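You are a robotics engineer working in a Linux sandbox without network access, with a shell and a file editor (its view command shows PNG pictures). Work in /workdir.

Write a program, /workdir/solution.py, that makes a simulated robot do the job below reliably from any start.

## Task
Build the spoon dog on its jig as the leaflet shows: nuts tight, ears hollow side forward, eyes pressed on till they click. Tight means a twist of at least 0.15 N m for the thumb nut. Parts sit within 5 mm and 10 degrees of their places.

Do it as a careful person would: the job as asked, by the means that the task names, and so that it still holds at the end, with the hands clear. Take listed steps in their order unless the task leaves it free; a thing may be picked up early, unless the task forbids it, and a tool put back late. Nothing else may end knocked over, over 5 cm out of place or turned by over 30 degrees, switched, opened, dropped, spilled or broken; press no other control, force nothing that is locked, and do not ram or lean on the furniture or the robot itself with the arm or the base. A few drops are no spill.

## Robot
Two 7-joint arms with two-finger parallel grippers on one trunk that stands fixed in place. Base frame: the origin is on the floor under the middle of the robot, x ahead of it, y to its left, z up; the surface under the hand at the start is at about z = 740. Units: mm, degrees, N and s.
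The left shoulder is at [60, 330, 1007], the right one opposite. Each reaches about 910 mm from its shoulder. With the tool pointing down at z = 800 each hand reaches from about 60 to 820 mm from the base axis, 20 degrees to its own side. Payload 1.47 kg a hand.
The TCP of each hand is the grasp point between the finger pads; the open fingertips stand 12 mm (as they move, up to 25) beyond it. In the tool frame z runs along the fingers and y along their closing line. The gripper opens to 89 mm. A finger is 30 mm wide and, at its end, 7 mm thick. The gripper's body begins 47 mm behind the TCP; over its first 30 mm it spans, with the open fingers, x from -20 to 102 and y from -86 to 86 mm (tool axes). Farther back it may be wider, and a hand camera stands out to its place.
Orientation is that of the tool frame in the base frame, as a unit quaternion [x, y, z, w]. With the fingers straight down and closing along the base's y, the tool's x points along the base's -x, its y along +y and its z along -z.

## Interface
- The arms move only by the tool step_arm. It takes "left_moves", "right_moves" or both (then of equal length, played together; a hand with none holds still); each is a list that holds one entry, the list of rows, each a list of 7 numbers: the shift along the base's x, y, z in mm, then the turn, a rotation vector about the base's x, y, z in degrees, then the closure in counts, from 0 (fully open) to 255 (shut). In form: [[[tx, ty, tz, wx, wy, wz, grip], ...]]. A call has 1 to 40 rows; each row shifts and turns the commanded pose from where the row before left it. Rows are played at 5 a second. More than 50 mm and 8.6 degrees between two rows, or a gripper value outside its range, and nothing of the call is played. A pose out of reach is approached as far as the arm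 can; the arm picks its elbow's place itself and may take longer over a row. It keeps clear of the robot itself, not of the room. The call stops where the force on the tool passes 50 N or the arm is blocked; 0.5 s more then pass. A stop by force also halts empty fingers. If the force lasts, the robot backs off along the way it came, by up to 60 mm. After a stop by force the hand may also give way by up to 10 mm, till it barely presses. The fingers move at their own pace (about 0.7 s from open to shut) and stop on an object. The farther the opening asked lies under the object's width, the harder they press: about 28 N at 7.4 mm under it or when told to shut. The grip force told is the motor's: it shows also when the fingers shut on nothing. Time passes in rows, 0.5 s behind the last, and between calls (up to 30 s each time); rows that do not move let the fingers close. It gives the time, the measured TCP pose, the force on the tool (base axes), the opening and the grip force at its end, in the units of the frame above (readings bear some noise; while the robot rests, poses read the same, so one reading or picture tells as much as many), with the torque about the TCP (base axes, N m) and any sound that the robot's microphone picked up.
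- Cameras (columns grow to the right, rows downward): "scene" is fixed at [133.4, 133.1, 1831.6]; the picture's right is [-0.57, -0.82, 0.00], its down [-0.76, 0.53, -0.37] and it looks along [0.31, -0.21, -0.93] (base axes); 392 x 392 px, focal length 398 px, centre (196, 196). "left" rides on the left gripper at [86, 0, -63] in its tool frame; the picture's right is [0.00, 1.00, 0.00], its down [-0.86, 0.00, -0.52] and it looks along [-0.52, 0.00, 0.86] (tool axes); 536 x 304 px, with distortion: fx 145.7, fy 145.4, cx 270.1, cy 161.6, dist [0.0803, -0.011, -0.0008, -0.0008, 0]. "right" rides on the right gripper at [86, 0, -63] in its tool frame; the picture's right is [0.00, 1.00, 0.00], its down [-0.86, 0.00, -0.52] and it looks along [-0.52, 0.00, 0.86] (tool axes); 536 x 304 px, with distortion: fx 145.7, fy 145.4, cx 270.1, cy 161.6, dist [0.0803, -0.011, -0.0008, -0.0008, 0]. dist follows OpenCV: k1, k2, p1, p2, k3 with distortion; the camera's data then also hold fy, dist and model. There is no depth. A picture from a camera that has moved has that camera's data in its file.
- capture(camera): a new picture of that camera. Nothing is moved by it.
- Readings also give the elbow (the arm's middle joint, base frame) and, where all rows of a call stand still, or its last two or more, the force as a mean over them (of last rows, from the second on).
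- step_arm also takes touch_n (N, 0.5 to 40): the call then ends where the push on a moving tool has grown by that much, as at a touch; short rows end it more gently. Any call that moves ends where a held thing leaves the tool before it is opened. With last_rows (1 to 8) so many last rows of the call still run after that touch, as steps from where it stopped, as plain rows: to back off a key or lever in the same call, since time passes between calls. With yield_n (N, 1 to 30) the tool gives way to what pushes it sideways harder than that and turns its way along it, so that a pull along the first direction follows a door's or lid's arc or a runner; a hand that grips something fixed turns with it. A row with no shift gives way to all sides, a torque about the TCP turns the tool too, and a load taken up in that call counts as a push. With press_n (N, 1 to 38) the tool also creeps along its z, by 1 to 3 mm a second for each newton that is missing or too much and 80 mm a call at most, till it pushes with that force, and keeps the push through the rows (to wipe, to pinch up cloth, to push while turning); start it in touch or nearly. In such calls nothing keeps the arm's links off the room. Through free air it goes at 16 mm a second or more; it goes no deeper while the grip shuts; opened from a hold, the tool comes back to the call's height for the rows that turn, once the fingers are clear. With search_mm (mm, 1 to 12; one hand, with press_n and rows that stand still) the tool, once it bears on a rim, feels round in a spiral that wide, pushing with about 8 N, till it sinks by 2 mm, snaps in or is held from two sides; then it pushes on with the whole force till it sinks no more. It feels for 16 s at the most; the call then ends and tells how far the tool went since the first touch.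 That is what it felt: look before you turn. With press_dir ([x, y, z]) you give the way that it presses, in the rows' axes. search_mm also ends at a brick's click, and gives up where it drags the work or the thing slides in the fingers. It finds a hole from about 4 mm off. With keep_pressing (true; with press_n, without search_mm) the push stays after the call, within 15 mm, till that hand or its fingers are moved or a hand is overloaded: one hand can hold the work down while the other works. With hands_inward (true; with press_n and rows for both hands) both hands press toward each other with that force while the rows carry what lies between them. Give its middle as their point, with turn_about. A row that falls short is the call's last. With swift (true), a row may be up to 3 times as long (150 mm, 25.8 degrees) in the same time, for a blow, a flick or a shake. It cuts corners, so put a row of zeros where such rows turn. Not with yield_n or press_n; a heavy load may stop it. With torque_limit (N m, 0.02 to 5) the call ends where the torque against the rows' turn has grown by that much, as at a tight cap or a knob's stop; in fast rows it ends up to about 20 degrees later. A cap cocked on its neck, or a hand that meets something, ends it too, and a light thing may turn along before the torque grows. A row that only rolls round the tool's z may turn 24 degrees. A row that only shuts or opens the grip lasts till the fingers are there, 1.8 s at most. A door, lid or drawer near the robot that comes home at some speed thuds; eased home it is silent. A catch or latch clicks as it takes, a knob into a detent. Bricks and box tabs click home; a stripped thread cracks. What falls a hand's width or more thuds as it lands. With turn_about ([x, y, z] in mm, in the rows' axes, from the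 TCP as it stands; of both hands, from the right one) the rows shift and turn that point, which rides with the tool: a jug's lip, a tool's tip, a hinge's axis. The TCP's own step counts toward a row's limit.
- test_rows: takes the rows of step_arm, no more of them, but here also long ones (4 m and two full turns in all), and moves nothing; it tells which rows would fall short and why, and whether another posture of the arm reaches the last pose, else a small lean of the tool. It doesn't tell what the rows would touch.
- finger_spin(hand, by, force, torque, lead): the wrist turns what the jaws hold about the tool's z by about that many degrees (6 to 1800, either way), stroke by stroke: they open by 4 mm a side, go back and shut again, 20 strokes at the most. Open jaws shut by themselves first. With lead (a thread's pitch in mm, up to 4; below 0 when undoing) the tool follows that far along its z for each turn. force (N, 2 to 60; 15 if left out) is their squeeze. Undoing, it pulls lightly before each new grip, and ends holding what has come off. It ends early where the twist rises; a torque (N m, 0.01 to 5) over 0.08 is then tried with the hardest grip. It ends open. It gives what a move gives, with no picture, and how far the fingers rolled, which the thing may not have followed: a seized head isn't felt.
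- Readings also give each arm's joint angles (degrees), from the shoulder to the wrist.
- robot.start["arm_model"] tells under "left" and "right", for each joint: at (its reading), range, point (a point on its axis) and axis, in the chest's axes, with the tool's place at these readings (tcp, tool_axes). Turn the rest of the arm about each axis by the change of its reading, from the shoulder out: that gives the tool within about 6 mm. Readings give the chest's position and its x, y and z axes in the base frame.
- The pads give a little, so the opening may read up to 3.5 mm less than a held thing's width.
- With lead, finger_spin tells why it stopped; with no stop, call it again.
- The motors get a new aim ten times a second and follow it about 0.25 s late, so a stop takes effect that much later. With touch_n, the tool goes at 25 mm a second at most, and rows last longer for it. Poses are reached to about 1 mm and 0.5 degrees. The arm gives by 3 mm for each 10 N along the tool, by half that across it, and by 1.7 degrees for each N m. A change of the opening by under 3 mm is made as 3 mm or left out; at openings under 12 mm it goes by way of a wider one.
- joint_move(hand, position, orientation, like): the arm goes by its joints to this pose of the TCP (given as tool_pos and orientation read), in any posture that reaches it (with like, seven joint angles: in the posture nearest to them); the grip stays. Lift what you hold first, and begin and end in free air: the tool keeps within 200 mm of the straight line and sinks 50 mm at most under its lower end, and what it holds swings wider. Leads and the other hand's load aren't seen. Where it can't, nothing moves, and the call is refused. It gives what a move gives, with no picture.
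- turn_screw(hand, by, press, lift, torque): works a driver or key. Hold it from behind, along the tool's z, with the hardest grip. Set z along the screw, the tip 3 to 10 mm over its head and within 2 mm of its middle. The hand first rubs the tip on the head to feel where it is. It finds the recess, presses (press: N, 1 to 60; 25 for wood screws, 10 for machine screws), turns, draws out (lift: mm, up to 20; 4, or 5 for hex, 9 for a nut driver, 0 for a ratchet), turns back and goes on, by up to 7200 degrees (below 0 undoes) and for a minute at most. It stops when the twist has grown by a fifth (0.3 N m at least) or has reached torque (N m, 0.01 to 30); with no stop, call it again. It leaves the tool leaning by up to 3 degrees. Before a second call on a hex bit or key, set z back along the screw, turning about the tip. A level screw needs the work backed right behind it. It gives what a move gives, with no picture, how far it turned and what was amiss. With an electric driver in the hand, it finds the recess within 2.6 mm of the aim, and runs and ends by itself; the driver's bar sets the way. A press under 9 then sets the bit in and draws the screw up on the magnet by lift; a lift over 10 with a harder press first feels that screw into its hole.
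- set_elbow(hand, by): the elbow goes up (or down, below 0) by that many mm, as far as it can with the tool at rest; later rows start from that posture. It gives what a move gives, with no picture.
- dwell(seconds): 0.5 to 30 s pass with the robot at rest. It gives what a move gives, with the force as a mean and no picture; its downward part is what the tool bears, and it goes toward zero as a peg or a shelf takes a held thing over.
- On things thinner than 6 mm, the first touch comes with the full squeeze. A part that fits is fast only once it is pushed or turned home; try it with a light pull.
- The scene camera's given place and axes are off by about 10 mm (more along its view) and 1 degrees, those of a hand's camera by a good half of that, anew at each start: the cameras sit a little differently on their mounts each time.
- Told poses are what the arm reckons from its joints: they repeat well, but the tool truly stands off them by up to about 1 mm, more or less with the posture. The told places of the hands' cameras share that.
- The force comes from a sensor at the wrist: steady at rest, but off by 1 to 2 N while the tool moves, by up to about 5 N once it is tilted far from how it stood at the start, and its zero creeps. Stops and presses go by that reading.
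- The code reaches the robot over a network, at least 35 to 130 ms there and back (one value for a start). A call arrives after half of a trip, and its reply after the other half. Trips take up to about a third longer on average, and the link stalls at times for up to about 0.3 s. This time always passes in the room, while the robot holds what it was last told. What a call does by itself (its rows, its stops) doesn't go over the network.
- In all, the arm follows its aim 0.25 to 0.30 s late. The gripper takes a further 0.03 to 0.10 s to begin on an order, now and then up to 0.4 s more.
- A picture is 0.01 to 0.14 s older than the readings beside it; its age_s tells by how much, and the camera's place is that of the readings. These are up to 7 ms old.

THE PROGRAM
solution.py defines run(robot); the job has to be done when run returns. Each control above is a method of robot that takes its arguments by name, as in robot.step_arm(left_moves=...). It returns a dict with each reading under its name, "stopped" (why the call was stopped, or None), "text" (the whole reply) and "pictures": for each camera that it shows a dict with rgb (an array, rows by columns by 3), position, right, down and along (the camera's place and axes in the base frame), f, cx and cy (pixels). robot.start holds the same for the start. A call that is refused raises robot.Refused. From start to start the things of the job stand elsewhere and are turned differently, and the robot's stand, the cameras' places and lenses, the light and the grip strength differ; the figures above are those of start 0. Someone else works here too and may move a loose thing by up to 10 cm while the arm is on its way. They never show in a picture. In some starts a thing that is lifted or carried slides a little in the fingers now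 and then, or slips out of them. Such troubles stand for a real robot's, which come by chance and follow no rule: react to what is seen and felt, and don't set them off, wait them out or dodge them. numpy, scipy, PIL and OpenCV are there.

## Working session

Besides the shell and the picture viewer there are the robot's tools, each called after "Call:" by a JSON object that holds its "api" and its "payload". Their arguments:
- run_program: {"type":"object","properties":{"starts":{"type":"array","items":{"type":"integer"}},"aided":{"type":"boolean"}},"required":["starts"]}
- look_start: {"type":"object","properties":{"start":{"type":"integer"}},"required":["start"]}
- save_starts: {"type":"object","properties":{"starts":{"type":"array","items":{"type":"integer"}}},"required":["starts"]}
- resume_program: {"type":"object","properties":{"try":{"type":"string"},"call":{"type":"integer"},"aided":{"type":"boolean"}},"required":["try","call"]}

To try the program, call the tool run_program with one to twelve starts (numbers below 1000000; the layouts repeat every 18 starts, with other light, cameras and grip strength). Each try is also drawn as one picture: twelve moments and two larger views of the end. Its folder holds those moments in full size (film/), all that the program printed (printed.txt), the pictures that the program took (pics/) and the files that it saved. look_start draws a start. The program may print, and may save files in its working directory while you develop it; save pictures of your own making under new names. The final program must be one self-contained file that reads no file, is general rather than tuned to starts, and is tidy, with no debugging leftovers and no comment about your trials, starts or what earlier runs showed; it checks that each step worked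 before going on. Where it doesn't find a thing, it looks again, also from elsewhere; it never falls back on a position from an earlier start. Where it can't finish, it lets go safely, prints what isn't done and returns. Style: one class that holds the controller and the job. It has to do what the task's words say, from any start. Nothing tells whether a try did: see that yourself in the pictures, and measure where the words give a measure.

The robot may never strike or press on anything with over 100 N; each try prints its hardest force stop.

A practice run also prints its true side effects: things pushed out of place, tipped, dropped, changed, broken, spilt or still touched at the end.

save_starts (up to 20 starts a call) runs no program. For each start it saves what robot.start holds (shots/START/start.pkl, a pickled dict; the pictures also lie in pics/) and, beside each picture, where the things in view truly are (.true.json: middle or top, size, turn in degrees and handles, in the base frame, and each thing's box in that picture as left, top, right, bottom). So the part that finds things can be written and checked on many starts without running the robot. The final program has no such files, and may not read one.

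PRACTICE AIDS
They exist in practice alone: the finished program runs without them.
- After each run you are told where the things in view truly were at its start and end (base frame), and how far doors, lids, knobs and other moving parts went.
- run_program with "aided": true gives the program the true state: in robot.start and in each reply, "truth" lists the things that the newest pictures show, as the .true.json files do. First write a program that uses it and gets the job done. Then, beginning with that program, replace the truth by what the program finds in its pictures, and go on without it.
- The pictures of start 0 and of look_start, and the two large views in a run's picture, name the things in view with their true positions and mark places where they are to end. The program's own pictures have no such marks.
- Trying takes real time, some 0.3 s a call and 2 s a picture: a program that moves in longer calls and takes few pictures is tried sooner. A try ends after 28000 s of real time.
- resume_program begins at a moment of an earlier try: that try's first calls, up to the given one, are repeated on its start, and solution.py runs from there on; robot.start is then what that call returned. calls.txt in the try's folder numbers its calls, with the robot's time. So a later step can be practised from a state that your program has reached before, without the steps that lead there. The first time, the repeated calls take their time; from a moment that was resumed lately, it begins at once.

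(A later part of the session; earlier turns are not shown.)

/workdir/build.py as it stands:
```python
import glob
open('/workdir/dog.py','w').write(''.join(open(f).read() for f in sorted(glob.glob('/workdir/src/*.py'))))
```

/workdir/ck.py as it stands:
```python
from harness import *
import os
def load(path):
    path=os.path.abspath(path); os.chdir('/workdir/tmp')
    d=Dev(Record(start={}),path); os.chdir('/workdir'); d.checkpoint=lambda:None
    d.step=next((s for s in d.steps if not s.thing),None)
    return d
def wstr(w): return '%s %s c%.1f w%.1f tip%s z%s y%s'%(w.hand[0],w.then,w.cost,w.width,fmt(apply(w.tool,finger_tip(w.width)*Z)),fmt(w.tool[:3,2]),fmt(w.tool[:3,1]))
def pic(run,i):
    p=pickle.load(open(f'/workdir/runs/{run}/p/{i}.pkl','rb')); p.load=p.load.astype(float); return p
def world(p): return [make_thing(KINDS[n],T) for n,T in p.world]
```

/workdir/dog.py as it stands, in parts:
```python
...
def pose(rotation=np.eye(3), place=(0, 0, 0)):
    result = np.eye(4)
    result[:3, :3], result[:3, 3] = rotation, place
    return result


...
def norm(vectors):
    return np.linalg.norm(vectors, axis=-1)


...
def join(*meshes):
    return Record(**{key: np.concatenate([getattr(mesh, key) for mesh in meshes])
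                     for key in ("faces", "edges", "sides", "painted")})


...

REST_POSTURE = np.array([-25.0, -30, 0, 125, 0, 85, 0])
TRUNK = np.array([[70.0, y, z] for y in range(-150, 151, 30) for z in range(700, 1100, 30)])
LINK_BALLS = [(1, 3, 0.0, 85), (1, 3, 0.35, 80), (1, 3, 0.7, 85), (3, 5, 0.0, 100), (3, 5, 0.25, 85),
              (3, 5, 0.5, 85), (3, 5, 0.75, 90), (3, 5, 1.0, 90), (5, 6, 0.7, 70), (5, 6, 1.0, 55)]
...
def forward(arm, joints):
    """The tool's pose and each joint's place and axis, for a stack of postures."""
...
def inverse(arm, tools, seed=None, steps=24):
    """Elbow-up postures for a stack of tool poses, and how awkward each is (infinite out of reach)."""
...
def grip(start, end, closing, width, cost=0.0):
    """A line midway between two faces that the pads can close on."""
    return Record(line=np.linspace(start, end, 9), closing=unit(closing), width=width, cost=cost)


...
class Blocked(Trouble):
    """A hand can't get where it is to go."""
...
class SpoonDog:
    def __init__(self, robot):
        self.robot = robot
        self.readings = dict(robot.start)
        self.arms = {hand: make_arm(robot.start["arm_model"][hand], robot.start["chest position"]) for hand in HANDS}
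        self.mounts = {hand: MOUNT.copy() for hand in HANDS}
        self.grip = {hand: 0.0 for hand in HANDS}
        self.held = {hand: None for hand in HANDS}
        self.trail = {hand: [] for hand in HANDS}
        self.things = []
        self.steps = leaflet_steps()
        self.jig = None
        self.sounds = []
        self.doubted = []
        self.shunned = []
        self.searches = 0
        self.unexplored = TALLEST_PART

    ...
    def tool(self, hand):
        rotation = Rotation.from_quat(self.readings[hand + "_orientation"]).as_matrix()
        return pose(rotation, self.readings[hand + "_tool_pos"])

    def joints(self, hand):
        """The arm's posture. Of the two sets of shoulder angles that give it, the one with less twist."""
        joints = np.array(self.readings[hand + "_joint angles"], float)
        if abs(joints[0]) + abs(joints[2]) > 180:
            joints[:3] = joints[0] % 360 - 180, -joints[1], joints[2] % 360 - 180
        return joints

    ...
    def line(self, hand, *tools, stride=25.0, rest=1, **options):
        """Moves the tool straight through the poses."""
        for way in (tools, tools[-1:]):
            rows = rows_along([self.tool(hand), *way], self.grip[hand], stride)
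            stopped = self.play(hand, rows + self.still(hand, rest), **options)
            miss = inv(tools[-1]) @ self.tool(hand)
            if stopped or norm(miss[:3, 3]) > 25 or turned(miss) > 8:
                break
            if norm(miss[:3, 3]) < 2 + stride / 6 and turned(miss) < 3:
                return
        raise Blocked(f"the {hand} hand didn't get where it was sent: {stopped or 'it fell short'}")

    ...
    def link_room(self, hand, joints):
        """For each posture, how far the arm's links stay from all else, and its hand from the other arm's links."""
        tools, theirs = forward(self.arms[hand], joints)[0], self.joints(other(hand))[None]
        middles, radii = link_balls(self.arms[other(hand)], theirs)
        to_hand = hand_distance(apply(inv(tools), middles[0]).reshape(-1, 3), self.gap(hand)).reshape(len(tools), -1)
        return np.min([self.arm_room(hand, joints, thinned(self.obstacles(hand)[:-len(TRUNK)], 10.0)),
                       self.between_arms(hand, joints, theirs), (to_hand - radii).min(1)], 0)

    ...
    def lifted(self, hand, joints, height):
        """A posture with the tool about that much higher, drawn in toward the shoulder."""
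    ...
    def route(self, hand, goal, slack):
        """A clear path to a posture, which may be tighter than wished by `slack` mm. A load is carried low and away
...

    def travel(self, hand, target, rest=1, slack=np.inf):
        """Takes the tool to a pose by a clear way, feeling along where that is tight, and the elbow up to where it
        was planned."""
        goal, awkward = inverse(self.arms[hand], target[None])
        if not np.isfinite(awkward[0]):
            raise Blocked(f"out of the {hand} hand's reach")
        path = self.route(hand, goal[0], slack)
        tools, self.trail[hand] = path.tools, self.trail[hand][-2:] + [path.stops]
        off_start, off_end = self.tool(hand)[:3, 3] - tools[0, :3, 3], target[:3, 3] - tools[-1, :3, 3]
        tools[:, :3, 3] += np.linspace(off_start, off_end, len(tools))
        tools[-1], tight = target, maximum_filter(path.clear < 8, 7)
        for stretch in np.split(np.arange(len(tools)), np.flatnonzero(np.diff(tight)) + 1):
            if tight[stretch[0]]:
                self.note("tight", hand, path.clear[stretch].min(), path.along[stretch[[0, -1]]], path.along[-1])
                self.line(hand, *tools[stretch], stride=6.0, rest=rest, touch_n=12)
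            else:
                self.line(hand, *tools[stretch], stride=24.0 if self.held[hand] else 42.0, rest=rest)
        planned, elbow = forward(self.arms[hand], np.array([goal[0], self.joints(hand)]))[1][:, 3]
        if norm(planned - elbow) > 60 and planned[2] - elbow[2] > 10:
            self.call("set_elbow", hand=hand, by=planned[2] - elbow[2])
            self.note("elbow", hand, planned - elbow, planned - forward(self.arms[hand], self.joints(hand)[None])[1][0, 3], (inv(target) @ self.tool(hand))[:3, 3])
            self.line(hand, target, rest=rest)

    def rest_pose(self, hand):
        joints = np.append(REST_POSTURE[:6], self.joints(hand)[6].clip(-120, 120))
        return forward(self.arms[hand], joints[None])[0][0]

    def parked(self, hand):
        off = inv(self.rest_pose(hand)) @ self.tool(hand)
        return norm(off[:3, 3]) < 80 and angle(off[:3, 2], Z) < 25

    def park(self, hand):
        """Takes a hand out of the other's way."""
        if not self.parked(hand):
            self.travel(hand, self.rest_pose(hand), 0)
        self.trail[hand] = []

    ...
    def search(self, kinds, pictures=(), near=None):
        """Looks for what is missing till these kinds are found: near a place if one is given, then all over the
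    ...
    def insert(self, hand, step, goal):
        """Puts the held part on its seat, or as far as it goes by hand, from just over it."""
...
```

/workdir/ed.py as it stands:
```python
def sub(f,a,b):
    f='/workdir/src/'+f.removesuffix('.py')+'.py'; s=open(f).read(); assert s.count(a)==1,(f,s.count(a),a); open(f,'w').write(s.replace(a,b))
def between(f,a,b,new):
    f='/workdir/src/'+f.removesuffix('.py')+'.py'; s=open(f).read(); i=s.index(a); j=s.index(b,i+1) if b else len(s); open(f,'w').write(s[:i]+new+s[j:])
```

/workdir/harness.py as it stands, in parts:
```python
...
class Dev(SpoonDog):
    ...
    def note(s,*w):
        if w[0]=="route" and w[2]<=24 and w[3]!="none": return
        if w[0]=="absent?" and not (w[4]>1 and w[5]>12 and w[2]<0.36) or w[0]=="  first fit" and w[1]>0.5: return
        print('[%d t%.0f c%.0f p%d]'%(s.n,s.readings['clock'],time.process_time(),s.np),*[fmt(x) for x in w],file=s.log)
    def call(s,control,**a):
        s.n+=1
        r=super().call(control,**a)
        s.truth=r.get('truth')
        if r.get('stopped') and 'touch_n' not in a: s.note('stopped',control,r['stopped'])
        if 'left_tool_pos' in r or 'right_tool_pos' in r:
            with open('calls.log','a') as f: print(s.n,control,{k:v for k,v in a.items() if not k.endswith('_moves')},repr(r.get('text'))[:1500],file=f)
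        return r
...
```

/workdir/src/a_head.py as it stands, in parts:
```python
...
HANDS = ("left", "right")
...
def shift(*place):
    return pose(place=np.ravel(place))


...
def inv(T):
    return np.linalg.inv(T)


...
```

```bash
cd /workdir && cat > tmp/x7.py <<'E'
from harness import *
def jm(d,hand,q,tag):
    arm=d.arms[hand]; q=np.array(q,float); q0=np.array(d.readings[hand+'_joint angles'],float)
    T=forward(arm,q[None])[0][0]; path=forward(arm,np.linspace(q0,q,41))[0][:,:3,3]
    a,b=path[0],path[-1]; u=(b-a)/max(norm(b-a),1e-6); t=np.clip((path-a)@u,0,norm(b-a)); off=norm(path-a-t[:,None]*u).max(); sink=min(a[2],b[2])-path[:,2].min()
    t0=d.readings['clock']
    try:
        r=d.call('joint_move',hand=hand,position=T[:3,3].tolist(),orientation=Rotation.from_matrix(T[:3,:3]).as_quat().tolist(),like=q.tolist())
        extra=[x for x in r['text'].split('\n') if not x.startswith(('left_','right_','chest','clock'))]
        print(tag,'dq',np.abs(q-q0).max().round(),'len',norm(np.diff(path,axis=0)).sum().round(),'off',off.round(),'sink',sink.round(),'dt %.1f'%(d.readings['clock']-t0),'got',(np.array(d.readings[hand+'_joint angles'])-q).round(),extra)
    except Trouble as e: print(tag,'dq',np.abs(q-q0).max().round(),'off',off.round(),'sink',sink.round(),'REFUSED',str(e)[:420])
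def go(d):
    R=[-25,-30,0,125,0,85,0]
    jm(d,'left',R,'left rest')
    jm(d,'right',R,'rest')
    jm(d,'right',[155,30,-170,125,0,85,0],'flip')
    jm(d,'right',R,'unflip')
    jm(d,'right',[-25,0,0,90,0,90,0],'upright')
    jm(d,'right',[125,4,-150,90,0,90,0],'flip upright')
    jm(d,'right',[123.4,33.2,-157.7,124.6,12.5,86.8,-133.2],'flipped rest')
    jm(d,'right',R,'unflip')
    jm(d,'right',[123.4,33.2,-157.7,124.6,12.5,86.8,-133.2],'flipped rest')
    jm(d,'right',[144.9,55.7,-90.4,137.1,175.3,25.7,-118.6],'659')
    jm(d,'right',[167.6,-41.9,-110.0,126.7,-161.1,54.3,130.9],'663')
    jm(d,'right',[170,-92.5,-101.1,139.2,-170.0,112.7,99.4],'665')
    jm(d,'right',R,'home')
    jm(d,'right',[35,-30,0,125,0,85,0],'yaw60')
    jm(d,'right',R,'home')
    jm(d,'right',[-25,-30,0,125,0,85,150],'roll150')
    jm(d,'right',[-25,-30,0,125,0,85,140],'roll10')
E
cat > solution.py <<'E'
import sys
sys.path.insert(0,'/workdir'); sys.path.insert(0,'/workdir/tmp')
def run(robot):
    from harness import Dev
    import x7
    x7.go(Dev(robot))
E
```

```text
(no output)
```

Call:
{"api": "run_program", "payload": {"starts": [10], "aided": true}}

```text
start 10: the program ran to its end; ended at 56 s after 17 calls; force stops 0; side effects: none; picture: runs/041_start10/film.png
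truly, at the start (base frame, mm): spoon spine middle [566.0, 208.0, 760.0], turned 20.0 degrees; spoon tongue middle [617.0, 530.0, 768.0], turned -95.0 degrees; spoon skull middle [521.0, 525.0, 779.0], turned -95.0 degrees; right hind leg middle [647.0, 37.0, 791.0], turned -2.0 degrees; left hind leg middle [895.0, -106.0, 795.0], turned 147.0 degrees; right front leg middle [767.0, -29.0, 791.0], turned -94.0 degrees; left front leg middle [722.0, -154.0, 795.0], turned -153.0 degrees; spoon ear middle [550.0, 25.0, 780.0], turned -90.0 degrees; spoon ear middle [550.0, -25.0, 780.0], turned -90.0 degrees; spoon tail middle [550.0, -86.0, 793.0], turned -90.0 degrees; spacer ring middle [550.0, -130.0, 759.0], turned -90.0 degrees; spacer ring middle [550.0, -175.0, 759.0], turned -90.0 degrees; thumb nut middle [447.0, -131.0, 749.0], turned 95.0 degrees; thumb nut middle [512.0, 21.0, 759.0], turned 5.0 degrees; thumb nut middle [449.0, 104.0, 749.0], turned 46.0 degrees; bead eye middle [426.0, -204.0, 746.0], turned -139.0 degrees
truly, at the end (base frame, mm): spoon spine middle [566.0, 208.0, 760.0], turned 20.0 degrees; spoon tongue middle [617.0, 530.0, 768.0], turned -95.0 degrees; spoon skull middle [521.0, 525.0, 779.0], turned -95.0 degrees; right hind leg middle [647.0, 37.0, 791.0], turned -2.0 degrees; left hind leg middle [895.0, -106.0, 795.0], turned 147.0 degrees; right front leg middle [767.0, -29.0, 791.0], turned -94.0 degrees; left front leg middle [722.0, -154.0, 795.0], turned -153.0 degrees; spoon ear middle [550.0, 25.0, 780.0], turned -90.0 degrees; spoon ear middle [550.0, -25.0, 780.0], turned -90.0 degrees; spoon tail middle [550.0, -86.0, 793.0], turned -90.0 degrees; spacer ring middle [550.0, -130.0, 759.0], turned -90.0 degrees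; spacer ring middle [550.0, -175.0, 759.0], turned -90.0 degrees; thumb nut middle [447.0, -131.0, 749.0], turned 95.0 degrees; thumb nut middle [512.0, 21.0, 759.0], turned 5.0 degrees; thumb nut middle [449.0, 104.0, 749.0], turned 46.0 degrees; bead eye middle [426.0, -204.0, 746.0], turned -139.0 degrees
left rest dq 144.0 len 306.0 off 32.0 sink 0.0 dt 4.3 got [ 1. -0. -1.  0. -0. -0.  0.] []
rest dq 138.0 len 306.0 off 32.0 sink 0.0 dt 3.5 got [ 1. -0. -1.  0. -0. -0.  0.] []
flip dq 179.0 len 355.0 off 171.0 sink 170.0 dt 4.4 got [-9.  1.  6.  0.  4.  0. -4.] []
unflip dq 171.0 len 356.0 off 172.0 sink 170.0 dt 4.6 got [ 1. -0. -1.  0. -0. -0.  0.] []
upright dq 35.0 len 157.0 off 10.0 sink 0.0 dt 1.5 got [ 1.  0. -1. -0.  0.  0. -0.] []
flip upright dq 149.0 len 45.0 off 8.0 sink 7.0 dt 3.6 got [-7.  0.  6.  0.  1. -0. -1.] []
flipped rest dq 133.0 len 158.0 off 3.0 sink 0.0 dt 3.4 got [-4.  1.  3. -0.  2.  1. -2.] []
unflip dq 155.0 len 362.0 off 173.0 sink 173.0 dt 5.3 got [ 1.  0. -1.  0. -0.  0.  0.] []
flipped rest dq 157.0 len 360.0 off 172.0 sink 172.0 dt 4.2 got [-5.  1.  3. -0.  2.  1. -2.] []
659 dq 161.0 off 163.0 sink 0.0 REFUSED joint_move was refused: it found no way there; nothing moved
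663 dq 266.0 len 971.0 off 248.0 sink 9.0 dt 5.9 got [-2. -4.  3.  0. -1.  1. -4.] []
665 dq 57.0 len 127.0 off 15.0 sink 0.0 dt 1.9 got [ 1.  3. -0. -0.  3. -1.  3.] []
home dq 196.0 len 976.0 off 227.0 sink 0.0 dt 4.9 got [ 1.  0. -1. -0. -0.  0.  0.] []
yaw60 dq 59.0 len 338.0 off 43.0 sink 0.0 dt 1.9 got [-1. -0.  1.  0.  0. -0. -0.] []
home dq 59.0 len 339.0 off 43.0 sink 0.0 dt 2.1 got [ 0.  0. -0. -0. -0.  0.  0.] []
roll150 dq 150.0 len 0.0 off 0.0 sink 0.0 dt 3.7 got [-2. -0.  2.  0.  1. -0. -1.] []
roll10 dq 9.0 len 0.0 off 0.0 sink 0.0 dt 1.0 got [ 0. -0.  0.  0.  0. -0. -0.] []
```

```bash
cd /workdir && cat > tmp/j1.py <<'E'
import re,glob,sys,numpy as np
tot=np.zeros(4)
for run in sorted(sum([glob.glob(f'/workdir/runs/{r}_start*') for r in sys.argv[1:]],[])):
    J={'left':[],'right':[]}; out=[]
    for l in open(run+'/calls.log'):
        n=int(l.split()[0])
        for h in J:
            m=re.search(h+r'_joint angles: \[(.*?)\]',l)
            if m:
                q=np.array(eval(m.group(1)))
                if not J[h] or np.abs(q-J[h][-1]).max()>1: J[h].append(q)
        m=re.search(r'(left|right) hand out of reach.*?\((row \d+: .*?short by [\d.]+ mm and [\d.]+)',l)
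        if m: out.append(f"   {n} {m.group(1)[0]} {re.sub(r' .1 is at the shoulder.','',m.group(2))[:90]} {J[m.group(1)][-1].round().astype(int).tolist()}")
    A=np.array(J['left']+J['right']); f=np.abs(A[:,0])+np.abs(A[:,2])>180; w=np.abs(A[:,4])>120
    tot+=[len(A),f.sum(),w.sum(),len(out)]
    if out: print(run[14:],len(A),'flip',f.sum(),'wrist',w.sum()); print('\n'.join(out[:4]))
print(tot)
E
python3 tmp/j1.py 033 035 040
```

```text
033_start36 408 flip 77 wrist 15
   124 l row 26: the arm would meet the robot's body; short by 9.0 mm and 0.0 [120, 90, -135, 135, -123, -59, 87]
   125 l row 1: the arm would meet the robot's body; short by 32.0 mm and 0.0 [120, 90, -135, 135, -123, -59, 87]
   126 l row 1: the arm would meet the robot's body; short by 41.0 mm and 0.0 [121, 90, -136, 134, -123, -60, 88]
   127 l row 8: the arm would meet the robot's body; short by 35.0 mm and 7.0 [121, 94, -130, 153, -86, -90, 72]
033_start42 517 flip 37 wrist 8
   535 r row 10: the arm would meet the robot's body; short by 19.0 mm and 5.0 [141, -52, -134, 40, 3, 163, 142]
033_start44 199 flip 3 wrist 8
   140 l row 24: the arm would meet the robot's body; short by 4.0 mm and 7.0 [-34, -33, 8, 176, 86, 62, 104]
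033_start45 440 flip 117 wrist 6
   595 r row 5: joint 3, 7 at its end; short by 1.0 mm and 7.0 [-136, -27, 175, 85, 4, 69, -176]
   642 l row 8: joint 6, 7 at its end; short by 8.0 mm and 2.0 [133, -101, -32, 144, 92, -94, -175]
035_start50 489 flip 25 wrist 5
   732 r row 21: the arm would meet the robot's body; short by 19.0 mm and 3.0 [141, 53, -94, 121, 3, 36, 61]
   737 r row 7: joint 1 at its end; short by 9.0 mm and 3.0 [175, -103, -89, 126, -162, 115, 83]
035_start61 383 flip 1 wrist 3
   263 l row 16: the arm would meet the robot's body; short by 9.0 mm and 5.0 [-11, -12, 14, 162, 8, 79, 132]
   264 l row 1: the arm would meet the robot's body; short by 7.0 mm and 7.0 [-11, -12, 14, 162, 8, 79, 132]
040_start63 364 flip 55 wrist 2
   674 l row 1: the arm would meet the robot's body; short by 4.0 mm and 0.0 [-59, -90, 79, 133, 83, 98, 47]
   675 l row 4: the arm would meet the robot's body; short by 9.0 mm and 1.0 [-58, -90, 67, 131, 76, 105, 48]
   676 l row 1: the arm would meet the robot's body; short by 19.0 mm and 2.0 [-58, -90, 67, 131, 76, 105, 48]
   677 l row 1: the arm would meet the robot's body; short by 23.0 mm and 2.0 [-58, -90, 67, 131, 76, 105, 48]
040_start65 414 flip 60 wrist 2
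   503 r row 25: the arm would meet the robot's body; short by 41.0 mm and 7.0 [130, 74, -105, 153, -42, -3, 99]
   504 r row 14: the arm would meet the robot's body; short by 25.0 mm and 0.0 [155, 53, -85, 144, 34, -2, 35]
   505 r row 22: the arm would meet the robot's body; short by 29.0 mm and 0.0 [164, 84, -106, 140, 98, 39, -118]
040_start67 444 flip 102 wrist 5
   131 l row 24: joint 1, 6, 7 at its end; short by 19.0 mm and 7.0 [-176, -52, 119, 30, -144, -95, 175]
   133 l row 3: joint 1, 6 at its end; short by 32.0 mm and 4.0 [-175, -50, 96, 42, -126, -94, 167]
   134 l row 11: joint 1, 6 at its end; short by 14.0 mm and 4.0 [-176, -8, 158, 87, -135, -95, 128]
   135 l row 14: joint 1 at its end; short by 25.0 mm and 7.0 [-176, 10, 159, 109, -56, -13, 103]
040_start68 355 flip 115 wrist 6
   659 r row 22: the arm would meet the robot's body; short by 30.0 mm and 5.0 [145, 56, -90, 137, 175, 26, -119]
   660 r row 16: the arm would meet the robot's body; short by 17.0 mm and 5.0 [146, 51, -94, 125, 39, 53, 22]
   665 r row 8: joint 1, 5 at its end; short by 28.0 mm and 2.0 [175, -92, -101, 139, -175, 113, 99]
040_start71 466 flip 54 wrist 1
   227 r row 1: the arm would meet the other arm; short by 10.0 mm and 1.0 [130, 44, -67, 115, -35, 31, 17]
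   228 r row 1: the arm would meet the other arm; short by 32.0 mm and 0.0 [130, 44, -67, 115, -35, 31, 17]
   297 r row 20: joint 1 at its end; short by 13.0 mm and 6.0 [175, -50, -89, 80, -55, 99, -53]
   298 r row 1: joint 1 at its end; short by 21.0 mm and 4.0 [175, -50, -91, 80, -54, 98, -53]
040_start72 392 flip 16 wrist 3
   481 r row 35: the arm would meet the robot's body; short by 11.0 mm and 7.0 [-12, 45, -15, 42, -10, 164, 112]
[15806.  1375.   167.    33.]
```

```bash
cd /workdir && ls runs/041_start10/film; cat runs/041_start10/calls.txt; grep -h "^[34] " runs/041_start10/calls.log | cut -c1-1500 | head -1
```

```text
00_0s.png
01_8s.png
02_8s.png
03_17s.png
04_22s.png
05_31s.png
06_31s.png
07_41s.png
08_47s.png
09_55s.png
10_55s.png
11_56s.png
1 4.3 s joint_move
2 7.8 s joint_move
3 12.2 s joint_move
4 16.8 s joint_move
5 18.3 s joint_move
6 21.9 s joint_move
7 25.3 s joint_move
8 30.6 s joint_move
9 34.8 s joint_move
10 40.7 s joint_move
11 42.6 s joint_move
12 47.5 s joint_move
13 49.4 s joint_move
14 51.5 s joint_move
15 55.2 s joint_move
16 56.2 s joint_move
3 joint_move {'hand': 'right', 'position': [372.2751128809592, -414.48637734182256, 1085.211011224704], 'orientation': [0.9889128935900292, -0.14196228901542918, -0.009358128906081007, 0.042549063588668744], 'like': [155.0, 30.0, -170.0, 125.0, 0.0, 85.0, 0.0]} 'clock: 12.2\nleft_tool_pos: [352.6, 466.4, 1087.2]\nleft_orientation: [0.976, 0.216, 0.001, 0.001]\nleft_ft_force: [-0.5, -0.1, 0.1]\nleft_ft_torque: [0.0, -0.07, 0.01]\nleft_finger_gap: 88.9\nleft_gripper_force: 0.1\nleft_joint angles: [-24.1, -30.1, -0.7, 125.2, -0.2, 84.8, 0.1]\nleft_elbow: [-33.1, 289.2, 1287.1]\nright_tool_pos: [372.3, -414.8, 1085.1]\nright_orientation: [0.989, -0.141, -0.009, 0.042]\nright_ft_force: [0.0, 0.0, -0.2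]\nright_ft_torque: [0.0, 0.01, 0.01]\nright_finger_gap: 88.9\nright_gripper_force: 0.0\nright_joint angles: [146.1, 31.0, -163.6, 125.0, 3.5, 85.1, -3.9]\nright_elbow: [-21.1, -258.0, 1284.0]\nchest position: [-0.1, 0.0, 1007.0]\nchest axes: [[1.0, -0.0001, 0.0], [0.0001, 1.0, 0.0], [0.0, 0.0, 1.0]]'
```

```bash
cd /workdir && sed -n 1,81p src/a_head.py | head -60 && cat > tmp/e19.py <<'E'
from ed import *
between('h_robot','    def travel(self','    def rest_pose','''    def follow(self, hand, goal, target, rest=1, slack=np.inf):
        """Takes the tool to the pose of a posture by a clear way, feeling along where that is tight."""
        path = self.route(hand, goal, slack)
        tools, self.trail[hand] = path.tools, self.trail[hand][-2:] + [path.stops]
        off_start, off_end = self.tool(hand)[:3, 3] - tools[0, :3, 3], target[:3, 3] - tools[-1, :3, 3]
        tools[:, :3, 3] += np.linspace(off_start, off_end, len(tools))
        tools[-1], tight = target, maximum_filter(path.clear < 8, 7)
        for stretch in np.split(np.arange(len(tools)), np.flatnonzero(np.diff(tight)) + 1):
            if tight[stretch[0]]:
                self.note("tight", hand, path.clear[stretch].min(), path.along[stretch[[0, -1]]], path.along[-1])
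                self.line(hand, *tools[stretch], stride=6.0, rest=rest, touch_n=12)
            else:
                self.line(hand, *tools[stretch], stride=24.0 if self.held[hand] else 42.0, rest=rest)

    def wound(self, hand):
        """Whether the arm, which picks its own posture, has wound itself far from the one that the plans give it."""
        planned = inverse(self.arms[hand], self.tool(hand)[None])[0][0]
        return np.abs(planned - self.readings[hand + "_joint angles"])[:6].max() > 100

    def move_joints(self, hand, target, like):
        self.call("joint_move", hand=hand, position=target[:3, 3].tolist(), like=list(map(float, like)),
                  orientation=Rotation.from_matrix(target[:3, :3]).as_quat().tolist())

    def unwind(self, hand):
        """Raises a wound arm high over the things, if need be joint by joint, and takes it by its joints to rest."""
        arm = self.arms[hand]
        self.note("unwind", hand, self.tool(hand)[:3, 3], np.array(self.readings[hand + "_joint angles"]))
        for by_joints in (False, True, True):
            rise = FREE_AIR + 40 - self.tool(hand)[2, 3]
            with contextlib.suppress(Trouble):
                if rise > 40:
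                    self.call("set_elbow", hand=hand, by=200)
                    goal = self.lifted(hand, self.joints(hand), rise)
                    if not by_joints:
                        self.follow(hand, goal, forward(arm, goal[None])[0][0])
                    for stop in forward(arm, np.array(self.route(hand, goal, np.inf).stops))[0] if by_joints else ():
                        if norm((stop - self.tool(hand))[:3, 3]) > 10:
                            self.move_joints(hand, stop, self.readings[hand + "_joint angles"])
            self.note("  raised", by_joints, self.tool(hand)[:3, 3], np.array(self.readings[hand + "_joint angles"]))
        if self.tool(hand)[2, 3] > FREE_AIR:
            self.move_joints(hand, forward(arm, REST_POSTURE[None])[0][0], REST_POSTURE)
            self.trail[hand] = []

    def travel(self, hand, target, rest=1, slack=np.inf):
        """Takes the tool to a pose, and the elbow up to where it was planned."""
        goal, awkward = inverse(self.arms[hand], target[None])
        if not np.isfinite(awkward[0]):
            raise Blocked(f"out of the {hand} hand's reach")
        self.follow(hand, goal[0], target, rest, slack)
        planned, elbow = forward(self.arms[hand], np.array([goal[0], self.joints(hand)]))[1][:, 3]
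        if norm(planned - elbow) > 60 and planned[2] - elbow[2] > 10:
            self.call("set_elbow", hand=hand, by=planned[2] - elbow[2])
            self.note("elbow", hand, planned - elbow, planned - forward(self.arms[hand], self.joints(hand)[None])[1][0, 3], (inv(target) @ self.tool(hand))[:3, 3])
            self.line(hand, target, rest=rest)

''')
sub('c_hand','''REST_POSTURE = np.array([-25.0, -30, 0, 125, 0, 85, 0])
''','''REST_POSTURE = np.array([-25.0, -30, 0, 125, 0, 85, 0])
FREE_AIR = 1030.0  # from this height up the tool may swing as it likes
''')
E
./py tmp/e19.py; python3 build.py
cat > tmp/x7.py <<'E'
from harness import *
Q=[('left',[121,90,-136,134,-123,-60,88]),('left',[121,94,-130,153,-86,-90,72]),('right',[141,-52,-134,40,3,163,142]),('right',[-136,-27,173,85,4,69,-173]),
('left',[133,-101,-32,144,92,-93,-173]),('right',[141,53,-94,121,3,36,61]),('right',[173,-103,-89,126,-162,115,83]),('left',[-59,-90,79,133,83,98,47]),('left',[-58,-90,67,131,76,105,48]),
('right',[130,74,-105,153,-42,-3,99]),('right',[164,84,-106,140,98,39,-118]),('left',[-173,-52,119,30,-144,-93,173]),('left',[-173,-8,158,87,-135,-93,128]),
('right',[145,56,-90,137,173,26,-119]),('right',[146,51,-94,125,39,53,22]),('right',[173,-92,-101,139,-173,113,99]),('right',[173,-50,-91,80,-54,98,-53])]
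def go(d):
    d.unexplored=0.0
    for h in HANDS: d.move_joints(h,forward(d.arms[h],REST_POSTURE[None])[0][0],REST_POSTURE)
    for h,q in Q:
        q=np.array(q,float); T=forward(d.arms[h],q[None])[0][0]
        if T[0,3]>540 and T[2,3]<1000: print('skip',T[:3,3]); continue
        try:
            try: d.move_joints(h,T,q)
            except Trouble:
                d.move_joints(h,shift(0,0,25)@T,q)
        except Trouble as e: print('no',T[:3,3],str(e)[23:90]); continue
        a=np.abs(np.array(d.readings[h+'_joint angles'])-q).max(); w=d.wound(h); n=d.n
        try: d.unwind(h); r='ok' if d.parked(h) and not d.wound(h) else 'LOW'
        except Trouble as e: r=str(e)[:80]
        print(h[0],T[:3,3].round(),'got',a.round(),'wound',w,r,d.n-n)
        if r!='ok':
            try: d.move_joints(h,forward(d.arms[h],REST_POSTURE[None])[0][0],REST_POSTURE)
            except Trouble: print('stuck')
E
```

```text
"""Builds the spoon dog on its jig with both arms.

Parts are found and measured by fitting the edges of their models to the hand cameras' pictures.
Lengths are in mm and poses are 4 x 4 matrices. The dog's axes, which all part models share, have
x toward the tail, y to the dog's right and z up.
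"""
import contextlib
import functools
import itertools
import traceback  # note
from types import SimpleNamespace

import cv2
import numpy as np
from scipy.ndimage import gaussian_filter, map_coordinates, maximum_filter
from scipy.spatial import ConvexHull, cKDTree
from scipy.spatial.transform import Rotation, Slerp

HANDS = ("left", "right")
X, Y, Z = np.eye(3)

# Plain named values. Two records are the same only if they are one object.
Record = type("Record", (SimpleNamespace,), {name: getattr(object, name) for name in ("__eq__", "__ne__", "__hash__")})


# ---------------------------------------------------------------- poses

def pose(rotation=np.eye(3), place=(0, 0, 0)):
    result = np.eye(4)
    result[:3, :3], result[:3, 3] = rotation, place
    return result


def shift(*place):
    return pose(place=np.ravel(place))


def turn(axis, degrees):
    return pose(Rotation.from_rotvec(np.radians(degrees) * unit(axis)).as_matrix())


def twist(step):
    """The pose of a shift and a rotation vector (radians)."""
    return pose(Rotation.from_rotvec(step[3:]).as_matrix(), step[:3])


def untwist(T):
    return np.concatenate([T[:3, 3], Rotation.from_matrix(T[:3, :3]).as_rotvec()])


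def inv(T):
    return np.linalg.inv(T)


def apply(T, points):
    """Points under one pose, or under each of a stack of poses."""
    if T.ndim == 2:
        return points @ T[:3, :3].T + T[:3, 3]
    return points @ T[:, :3, :3].transpose(0, 2, 1) + T[:, None, :3, 3]
```

Call:
{"api": "run_program", "payload": {"starts": [10], "aided": true}}

```text
start 10: the program ran to its end; ended at 164 s after 53 calls; force stops 0; side effects: none; picture: runs/042_start10/film.png
truly, at the start (base frame, mm): spoon spine middle [566.0, 208.0, 760.0], turned 20.0 degrees; spoon tongue middle [617.0, 530.0, 768.0], turned -95.0 degrees; spoon skull middle [521.0, 525.0, 779.0], turned -95.0 degrees; right hind leg middle [647.0, 37.0, 791.0], turned -2.0 degrees; left hind leg middle [895.0, -106.0, 795.0], turned 147.0 degrees; right front leg middle [767.0, -29.0, 791.0], turned -94.0 degrees; left front leg middle [722.0, -154.0, 795.0], turned -153.0 degrees; spoon ear middle [550.0, 25.0, 780.0], turned -90.0 degrees; spoon ear middle [550.0, -25.0, 780.0], turned -90.0 degrees; spoon tail middle [550.0, -86.0, 793.0], turned -90.0 degrees; spacer ring middle [550.0, -130.0, 759.0], turned -90.0 degrees; spacer ring middle [550.0, -175.0, 759.0], turned -90.0 degrees; thumb nut middle [447.0, -131.0, 749.0], turned 95.0 degrees; thumb nut middle [512.0, 21.0, 759.0], turned 5.0 degrees; thumb nut middle [449.0, 104.0, 749.0], turned 46.0 degrees; bead eye middle [426.0, -204.0, 746.0], turned -139.0 degrees
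truly, at the end (base frame, mm): spoon spine middle [566.0, 208.0, 760.0], turned 20.0 degrees; spoon tongue middle [617.0, 530.0, 768.0], turned -95.0 degrees; spoon skull middle [521.0, 525.0, 779.0], turned -95.0 degrees; right hind leg middle [647.0, 37.0, 791.0], turned -2.0 degrees; left hind leg middle [895.0, -106.0, 795.0], turned 147.0 degrees; right front leg middle [767.0, -29.0, 791.0], turned -94.0 degrees; left front leg middle [722.0, -154.0, 795.0], turned -153.0 degrees; spoon ear middle [550.0, 25.0, 780.0], turned -90.0 degrees; spoon ear middle [550.0, -25.0, 780.0], turned -90.0 degrees; spoon tail middle [550.0, -86.0, 793.0], turned -90.0 degrees; spacer ring middle [550.0, -130.0, 759.0], turned -90.0 degrees; spacer ring middle [550.0, -175.0, 759.0], turned -90.0 degrees; thumb nut middle [447.0, -131.0, 749.0], turned 95.0 degrees; thumb nut middle [512.0, 21.0, 759.0], turned 5.0 degrees; thumb nut middle [449.0, 104.0, 749.0], turned 46.0 degrees; bead eye middle [426.0, -204.0, 746.0], turned -139.0 degrees
l [ 382.  169. 1075.] got 136.0 wound False ok 1
l [315.  64. 977.] got 16.0 wound True ok 3
r [ 421. -443. 1124.] got 2.0 wound True ok 1
r [527.  45. 941.] got 7.0 wound True ok 3
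l [ 408.  202. 1071.] got 17.0 wound True ok 1
r [ 432.   78. 1026.] got 3.0 wound False ok 1
r [464. 115. 855.] got 4.0 wound True ok 3
no [374.3  64.7 828. ]  it found no way there; nothing moved
no [360.   55.9 904.6]  it found no way there; nothing moved
r [ 513. -176. 1018.] got 8.0 wound True ok 3
r [ 294.  127. 1042.] got 1.0 wound True ok 1
l [ 596.  443. 1080.] got 10.0 wound True ok 1
l [ 430.  241. 1168.] got 12.0 wound True ok 1
no [414.4  87.9 967.2]  it found no way there; nothing moved
r [337.  71. 924.] got 1.0 wound False ok 3
r [386. 129. 869.] got 4.0 wound True ok 4
r [ 469.   62. 1028.] got 1.0 wound True ok 3
```

```bash
cd /workdir && cat > tmp/j2.py <<'E'
from ck import *
import re,glob
d=load('runs/040_start63/c658.pkl')
D=[];F=[];B=[]
for run in sorted(glob.glob('/workdir/runs/040_start*')+glob.glob('/workdir/runs/035_start*')):
    for h in HANDS:
        J=[];bad=[]
        for l in open(run+'/calls.log'):
            m=re.search(h+r'_joint angles: \[(.*?)\]',l)
            if m:
                q=np.array(eval(m.group(1))); b=h+' hand out of reach' in l
                if not J or np.abs(q-J[-1]).max()>20 or b: J.append(q); bad.append(b)
        J=np.array(J); P=inverse(d.arms[h],forward(d.arms[h],J)[0])[0]
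        D+=list(np.abs(P-J)[:,:6].max(1)); F+=list(np.abs(J[:,0])+np.abs(J[:,2])>180); B+=bad
D,F,B=map(np.array,(D,F,B))
print(len(D),F.mean(),B.sum())
for t in (40,60,75,90,100,120): print(t,(D>t).mean().round(3),((D>t)|F).mean().round(3),(D[B]>t).sum(),((D>t)|F)[B].sum())
E
./py tmp/j2.py
```

```text
5197 0.08466422936309409 36
40 0.197 0.197 33 33
60 0.119 0.12 31 33
75 0.104 0.105 31 33
90 0.096 0.098 30 33
100 0.091 0.095 28 32
120 0.079 0.089 23 29
```

```bash
cd /workdir && cat > tmp/e20.py <<'E'
from ed import *
between('h_robot','    def wound(self','    def rest_pose','''    def wound(self, hand):
        """Whether the arm, which picks its own posture, has wound itself far from the one that the plans give it."""
        joints = np.array(self.readings[hand + "_joint angles"])
        planned = inverse(self.arms[hand], self.tool(hand)[None])[0][0]
        return np.abs(planned - joints)[:6].max() > 75 or abs(joints[0]) + abs(joints[2]) > 180

    def move_joints(self, hand, target, like):
        self.call("joint_move", hand=hand, position=target[:3, 3].tolist(), like=list(map(float, like)),
                  orientation=Rotation.from_matrix(target[:3, :3]).as_quat().tolist())

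    def rise(self, hand, by_joints):
        """Raises a hand into the free air over the things, as far as the arm's posture lets it."""
        arm = self.arms[hand]
        self.call("set_elbow", hand=hand, by=200)
        goal = self.lifted(hand, self.joints(hand), FREE_AIR + 40 - self.tool(hand)[2, 3])
        if not by_joints:
            return self.follow(hand, goal, forward(arm, goal[None])[0][0])
        for stop in forward(arm, np.array(self.route(hand, goal, np.inf).stops))[0]:
            if norm((stop - self.tool(hand))[:3, 3]) > 10:
                self.move_joints(hand, stop, self.readings[hand + "_joint angles"])

    def unwind(self, hand):
        """Brings a wound arm, high over the things, back into the posture that the plans give it."""
        arm = self.arms[hand]
        self.note("unwind", hand, self.tool(hand)[:3, 3], np.array(self.readings[hand + "_joint angles"]))
        for by_joints in (False, True, True):
            if self.tool(hand)[2, 3] < FREE_AIR:
                with contextlib.suppress(Trouble):
                    self.rise(hand, by_joints)
                self.note("  raised", by_joints, self.tool(hand)[:3, 3], np.array(self.readings[hand + "_joint angles"]))
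        here, awkward = inverse(arm, self.tool(hand)[None])
        for joints in [here[0]] * int(awkward[0] < 3 and self.link_room(hand, here)[0] > 20) + [REST_POSTURE]:
            if self.tool(hand)[2, 3] >= FREE_AIR and self.wound(hand):
                with contextlib.suppress(Trouble):
                    self.move_joints(hand, forward(arm, joints[None])[0][0], joints)
                self.note("  unwound", self.tool(hand)[:3, 3], np.array(self.readings[hand + "_joint angles"]))
        self.trail[hand] = []

    def travel(self, hand, target, rest=1, slack=np.inf):
        """Takes the tool to a pose, and the elbow up to where it was planned. An arm with a load is unwound only
        once it has been hampered."""
        goal, awkward = inverse(self.arms[hand], target[None])
        if not np.isfinite(awkward[0]):
            raise Blocked(f"out of the {hand} hand's reach")
        if self.wound(hand) and (self.hampered[hand] or not self.held[hand]):
            self.unwind(hand)
        self.hampered[hand] = False
        try:
            self.follow(hand, goal[0], target, rest, slack)
        except Blocked:
            if not self.wound(hand):
                raise
            self.unwind(hand)
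            self.follow(hand, goal[0], target, rest, slack)
        planned, elbow = forward(self.arms[hand], np.array([goal[0], self.joints(hand)]))[1][:, 3]
        if norm(planned - elbow) > 60 and planned[2] - elbow[2] > 10:
            self.call("set_elbow", hand=hand, by=planned[2] - elbow[2])
            self.note("elbow", hand, planned - elbow, planned - forward(self.arms[hand], self.joints(hand)[None])[1][0, 3], (inv(target) @ self.tool(hand))[:3, 3])
            self.line(hand, target, rest=rest)

''')
sub('h_robot','''        self.trail = {hand: [] for hand in HANDS}
''','''        self.trail = {hand: [] for hand in HANDS}
        self.hampered = {hand: False for hand in HANDS}
''')
sub('h_robot','''        raise Blocked(f"the {hand} hand didn't get where''','''        self.hampered[hand] = True
        raise Blocked(f"the {hand} hand didn't get where''')
E
./py tmp/e20.py; python3 build.py; grep -n "joint_move\|set_elbow" mock.py; sed -n 1,200p mock.py | grep -n "def \|class " ; W=200 X="agree\|elbow\|board\|watch\|peck" ./lg 040_start71 190 34
```

```text
6:def truth(s):
11:class Mock:
12:    class Refused(Exception): pass
13:    def __init__(s,n,world=None):
30:    def read(s,stopped=None):
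35:    def test_rows(s,**k): return {}
36:    def say(s,*w):
38:    def seat(s,t):
47:    def row(s,h,r,k):
61:    def fingers(s,h,gap):
77:    def dwell(s,seconds): s.clock+=seconds; return s.read()
78:    def finger_spin(s,hand,**k):
80:    def step_arm(s,**k):
95:    def capture(s,camera):
102:        def hit(z):
[190 p64] in hand right hind leg 0 0 0.58 800 [-0.4 0.4 -0.1] [-0.9 -0.2 2.1]
[190 p64]    truth [0.4 -0.9 -0.9] tilt 1.23 1
[193 p64]   in after 1 right hind leg [-0.5 -0.0 22.2]
[194 p64]   down [-1.0 0.1 -0.5] True (-0.10 1.10 -0.40)
[200 p66] inspect right hind leg 0.58 263 [-0.9 -0.4 0.1] [-0.2 1.1 -1.4]
[200 p66] ===== left front leg
[200 p66] way left front leg left mount 3.82 width 15.70 tip [0.0 -0.3 105] z [0.0 -0.3 -1.0] leans (15 15)
[210 p69] locate left front leg 0.63 was 0.58 [0.2 -0.6 -0.4 0.2 -0.1 0.5]
[212 p69] at grasp left front leg [-0.9 0.1 0.4]
[213 p69] closed 15.00 for 15.70 (0.60 -0.10 0.30)
[213 p69] lift 0 7.52 7.52 12.00
[214 p69] --- mount
[214 p69] route left 25 0.00
[221 p72] align spine 0.66 1357 [-0.6 -1.9 -0.0 -0.0 0.1 0.1]
[227 p74] blocked travel the right hand didn't get where it was sent: it fell short
[227 p74] TROUBLE the right hand didn't get where it was sent: it fell short
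[227 p74] --- mount
[227 p74] route right 28 -0.31
[228 p74] blocked travel the right hand didn't get where it was sent: it fell short
[228 p74] TROUBLE the right hand didn't get where it was sent: it fell short
[228 p74] way left front leg left set down 7.19 width 15.70 tip [-0.0 -1.2 105] z [-0.0 -0.3 -1.0] leans (15)
[228 p74] route right 26 5.00
[246 p77] in hand left front leg 0 0 0.57 513 [0.4 0.0 -0.6] [0.2 0.7 -0.8]
[246 p77]    truth [-0.0 0.1 0.3] tilt 0.70 0
[248 p77] set down left front leg [-0.5 0.2 -1.4]
[261 p80] closely left front leg 0.58 0.52 [461 -69.4 795] up [-0.0 0.0 1.0] moved 1.17
[261 p80]    truth [-0.2 -0.4 0.4] tilt 0.62 0
[261 p80] way left front leg right set down 7.23 width 15.70 tip [0.0 0.0 100] z [0.0 0.0 -1.0] leans (1 0)
[268 p83] locate left front leg 0.60 was 0.52 [0.2 0.1 -1.0 -0.4 0.1 -0.5]
[270 p83] at grasp left front leg [0.1 0.1 0.0]
[271 p83] closed 15.00 for 15.70 (0.20 -0.60 -0.10)
[271 p83] lift 0 7.33 7.33 12.00
[272 p83] way left front leg right set down 7.03 width 15.70 tip [-0.0 0.1 99.9] z [-0.0 0.0 -1.0] leans (0)
[282 p86] in hand left front leg 0 0 0.61 541 [0.4 0.2 -0.1] [0.2 0.3 -0.2]
```

```bash
cd /workdir && cat > tmp/x7.py <<'E'
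from harness import *
def go(d0):
    r=d0.robot
    d0.unexplored=0.0
    for h in HANDS: d0.move_joints(h,forward(d0.arms[h],REST_POSTURE[None])[0][0],REST_POSTURE)
    d=Dev(r,'/workdir/runs/040_start63/c658.pkl'); d.readings=d0.readings; d.arms=d0.arms
    h='left'; d.held[h].gap=0.0; d.grip['right']=0; d.grip[h]=255
    q=np.array([-155.3,-55.5,137.3,85.5,90.1,134.7,-141.9]); d.move_joints(h,forward(d.arms[h],q[None])[0][0],q)
    T=pose(Rotation.from_quat([0.867,0.498,0,0]).as_matrix(),[374.8,69.3,815])
    show=lambda s:print(s,d.tool(h)[:3,3],d.readings[h+'_joint angles'])
    show('start')
    try: d.follow(h,inverse(d.arms[h],T[None])[0][0],T)
    except Trouble as e: print(e)
    show('followed')
    try: d.travel(h,T)
    except Trouble as e: print(e)
    show('travelled')
    try: d.park(h)
    except Trouble as e: print(e)
    show('parked')
E
```

```text
(no output)
```

Call:
{"api": "run_program", "payload": {"starts": [10], "aided": true}}

```text
start 10: the program ran to its end; ended at 40 s after 11 calls; force stops 0; side effects: none; picture: runs/043_start10/film.png
truly, at the start (base frame, mm): spoon spine middle [566.0, 208.0, 760.0], turned 20.0 degrees; spoon tongue middle [617.0, 530.0, 768.0], turned -95.0 degrees; spoon skull middle [521.0, 525.0, 779.0], turned -95.0 degrees; right hind leg middle [647.0, 37.0, 791.0], turned -2.0 degrees; left hind leg middle [895.0, -106.0, 795.0], turned 147.0 degrees; right front leg middle [767.0, -29.0, 791.0], turned -94.0 degrees; left front leg middle [722.0, -154.0, 795.0], turned -153.0 degrees; spoon ear middle [550.0, 25.0, 780.0], turned -90.0 degrees; spoon ear middle [550.0, -25.0, 780.0], turned -90.0 degrees; spoon tail middle [550.0, -86.0, 793.0], turned -90.0 degrees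; spacer ring middle [550.0, -130.0, 759.0], turned -90.0 degrees; spacer ring middle [550.0, -175.0, 759.0], turned -90.0 degrees; thumb nut middle [447.0, -131.0, 749.0], turned 95.0 degrees; thumb nut middle [512.0, 21.0, 759.0], turned 5.0 degrees; thumb nut middle [449.0, 104.0, 749.0], turned 46.0 degrees; bead eye middle [426.0, -204.0, 746.0], turned -139.0 degrees
truly, at the end (base frame, mm): spoon spine middle [566.0, 208.0, 760.0], turned 20.0 degrees; spoon tongue middle [617.0, 530.0, 768.0], turned -95.0 degrees; spoon skull middle [521.0, 525.0, 779.0], turned -95.0 degrees; right hind leg middle [647.0, 37.0, 791.0], turned -2.0 degrees; left hind leg middle [895.0, -106.0, 795.0], turned 147.0 degrees; right front leg middle [767.0, -29.0, 791.0], turned -94.0 degrees; left front leg middle [722.0, -154.0, 795.0], turned -153.0 degrees; spoon ear middle [550.0, 25.0, 780.0], turned -90.0 degrees; spoon ear middle [550.0, -25.0, 780.0], turned -90.0 degrees; spoon tail middle [550.0, -86.0, 793.0], turned -90.0 degrees; spacer ring middle [550.0, -130.0, 759.0], turned -90.0 degrees; spacer ring middle [550.0, -175.0, 759.0], turned -90.0 degrees; thumb nut middle [447.0, -131.0, 749.0], turned 95.0 degrees; thumb nut middle [512.0, 21.0, 759.0], turned 5.0 degrees; thumb nut middle [449.0, 104.0, 749.0], turned 46.0 degrees; bead eye middle [426.0, -204.0, 746.0], turned -139.0 degrees
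start [538.1 125.7 935.7] [-154.2, -56.8, 135.1, 85.1, 91.7, 136.2, -142.0]
the left hand didn't get where it was sent: it fell short
followed [374.5  68.8 823.5] [-59.5, -91.4, 79.3, 132.8, 83.3, 99.0, 47.2]
travelled [374.3  69.  815.3] [36.4, 3.7, 3.3, 140.7, -0.3, 35.9, 99.7]
parked [ 352.5  466.5 1088. ] [5.3, -33.2, -21.6, 124.8, -11.8, 86.4, 112.5]
```

```bash
cd /workdir && cat runs/043_start10/log.txt | cut -c1-200
```

```text
[659 t11 c3 p0] route left 32 -1.13
[662 t24 c3 p0] unwind left [374 68.8 824] [-59.5 -91.4 79.3 133 83.3 99.0 47.2]
[664 t29 c4 p0]   raised False [374 68.4 1069] [-69.2 -71.6 53.5 108 57.9 116 47.6]
[665 t32 c4 p0]   unwound [374 68.5 1069] [38.2 -13.4 1.4 114 0.5 79.6 97.7]
```

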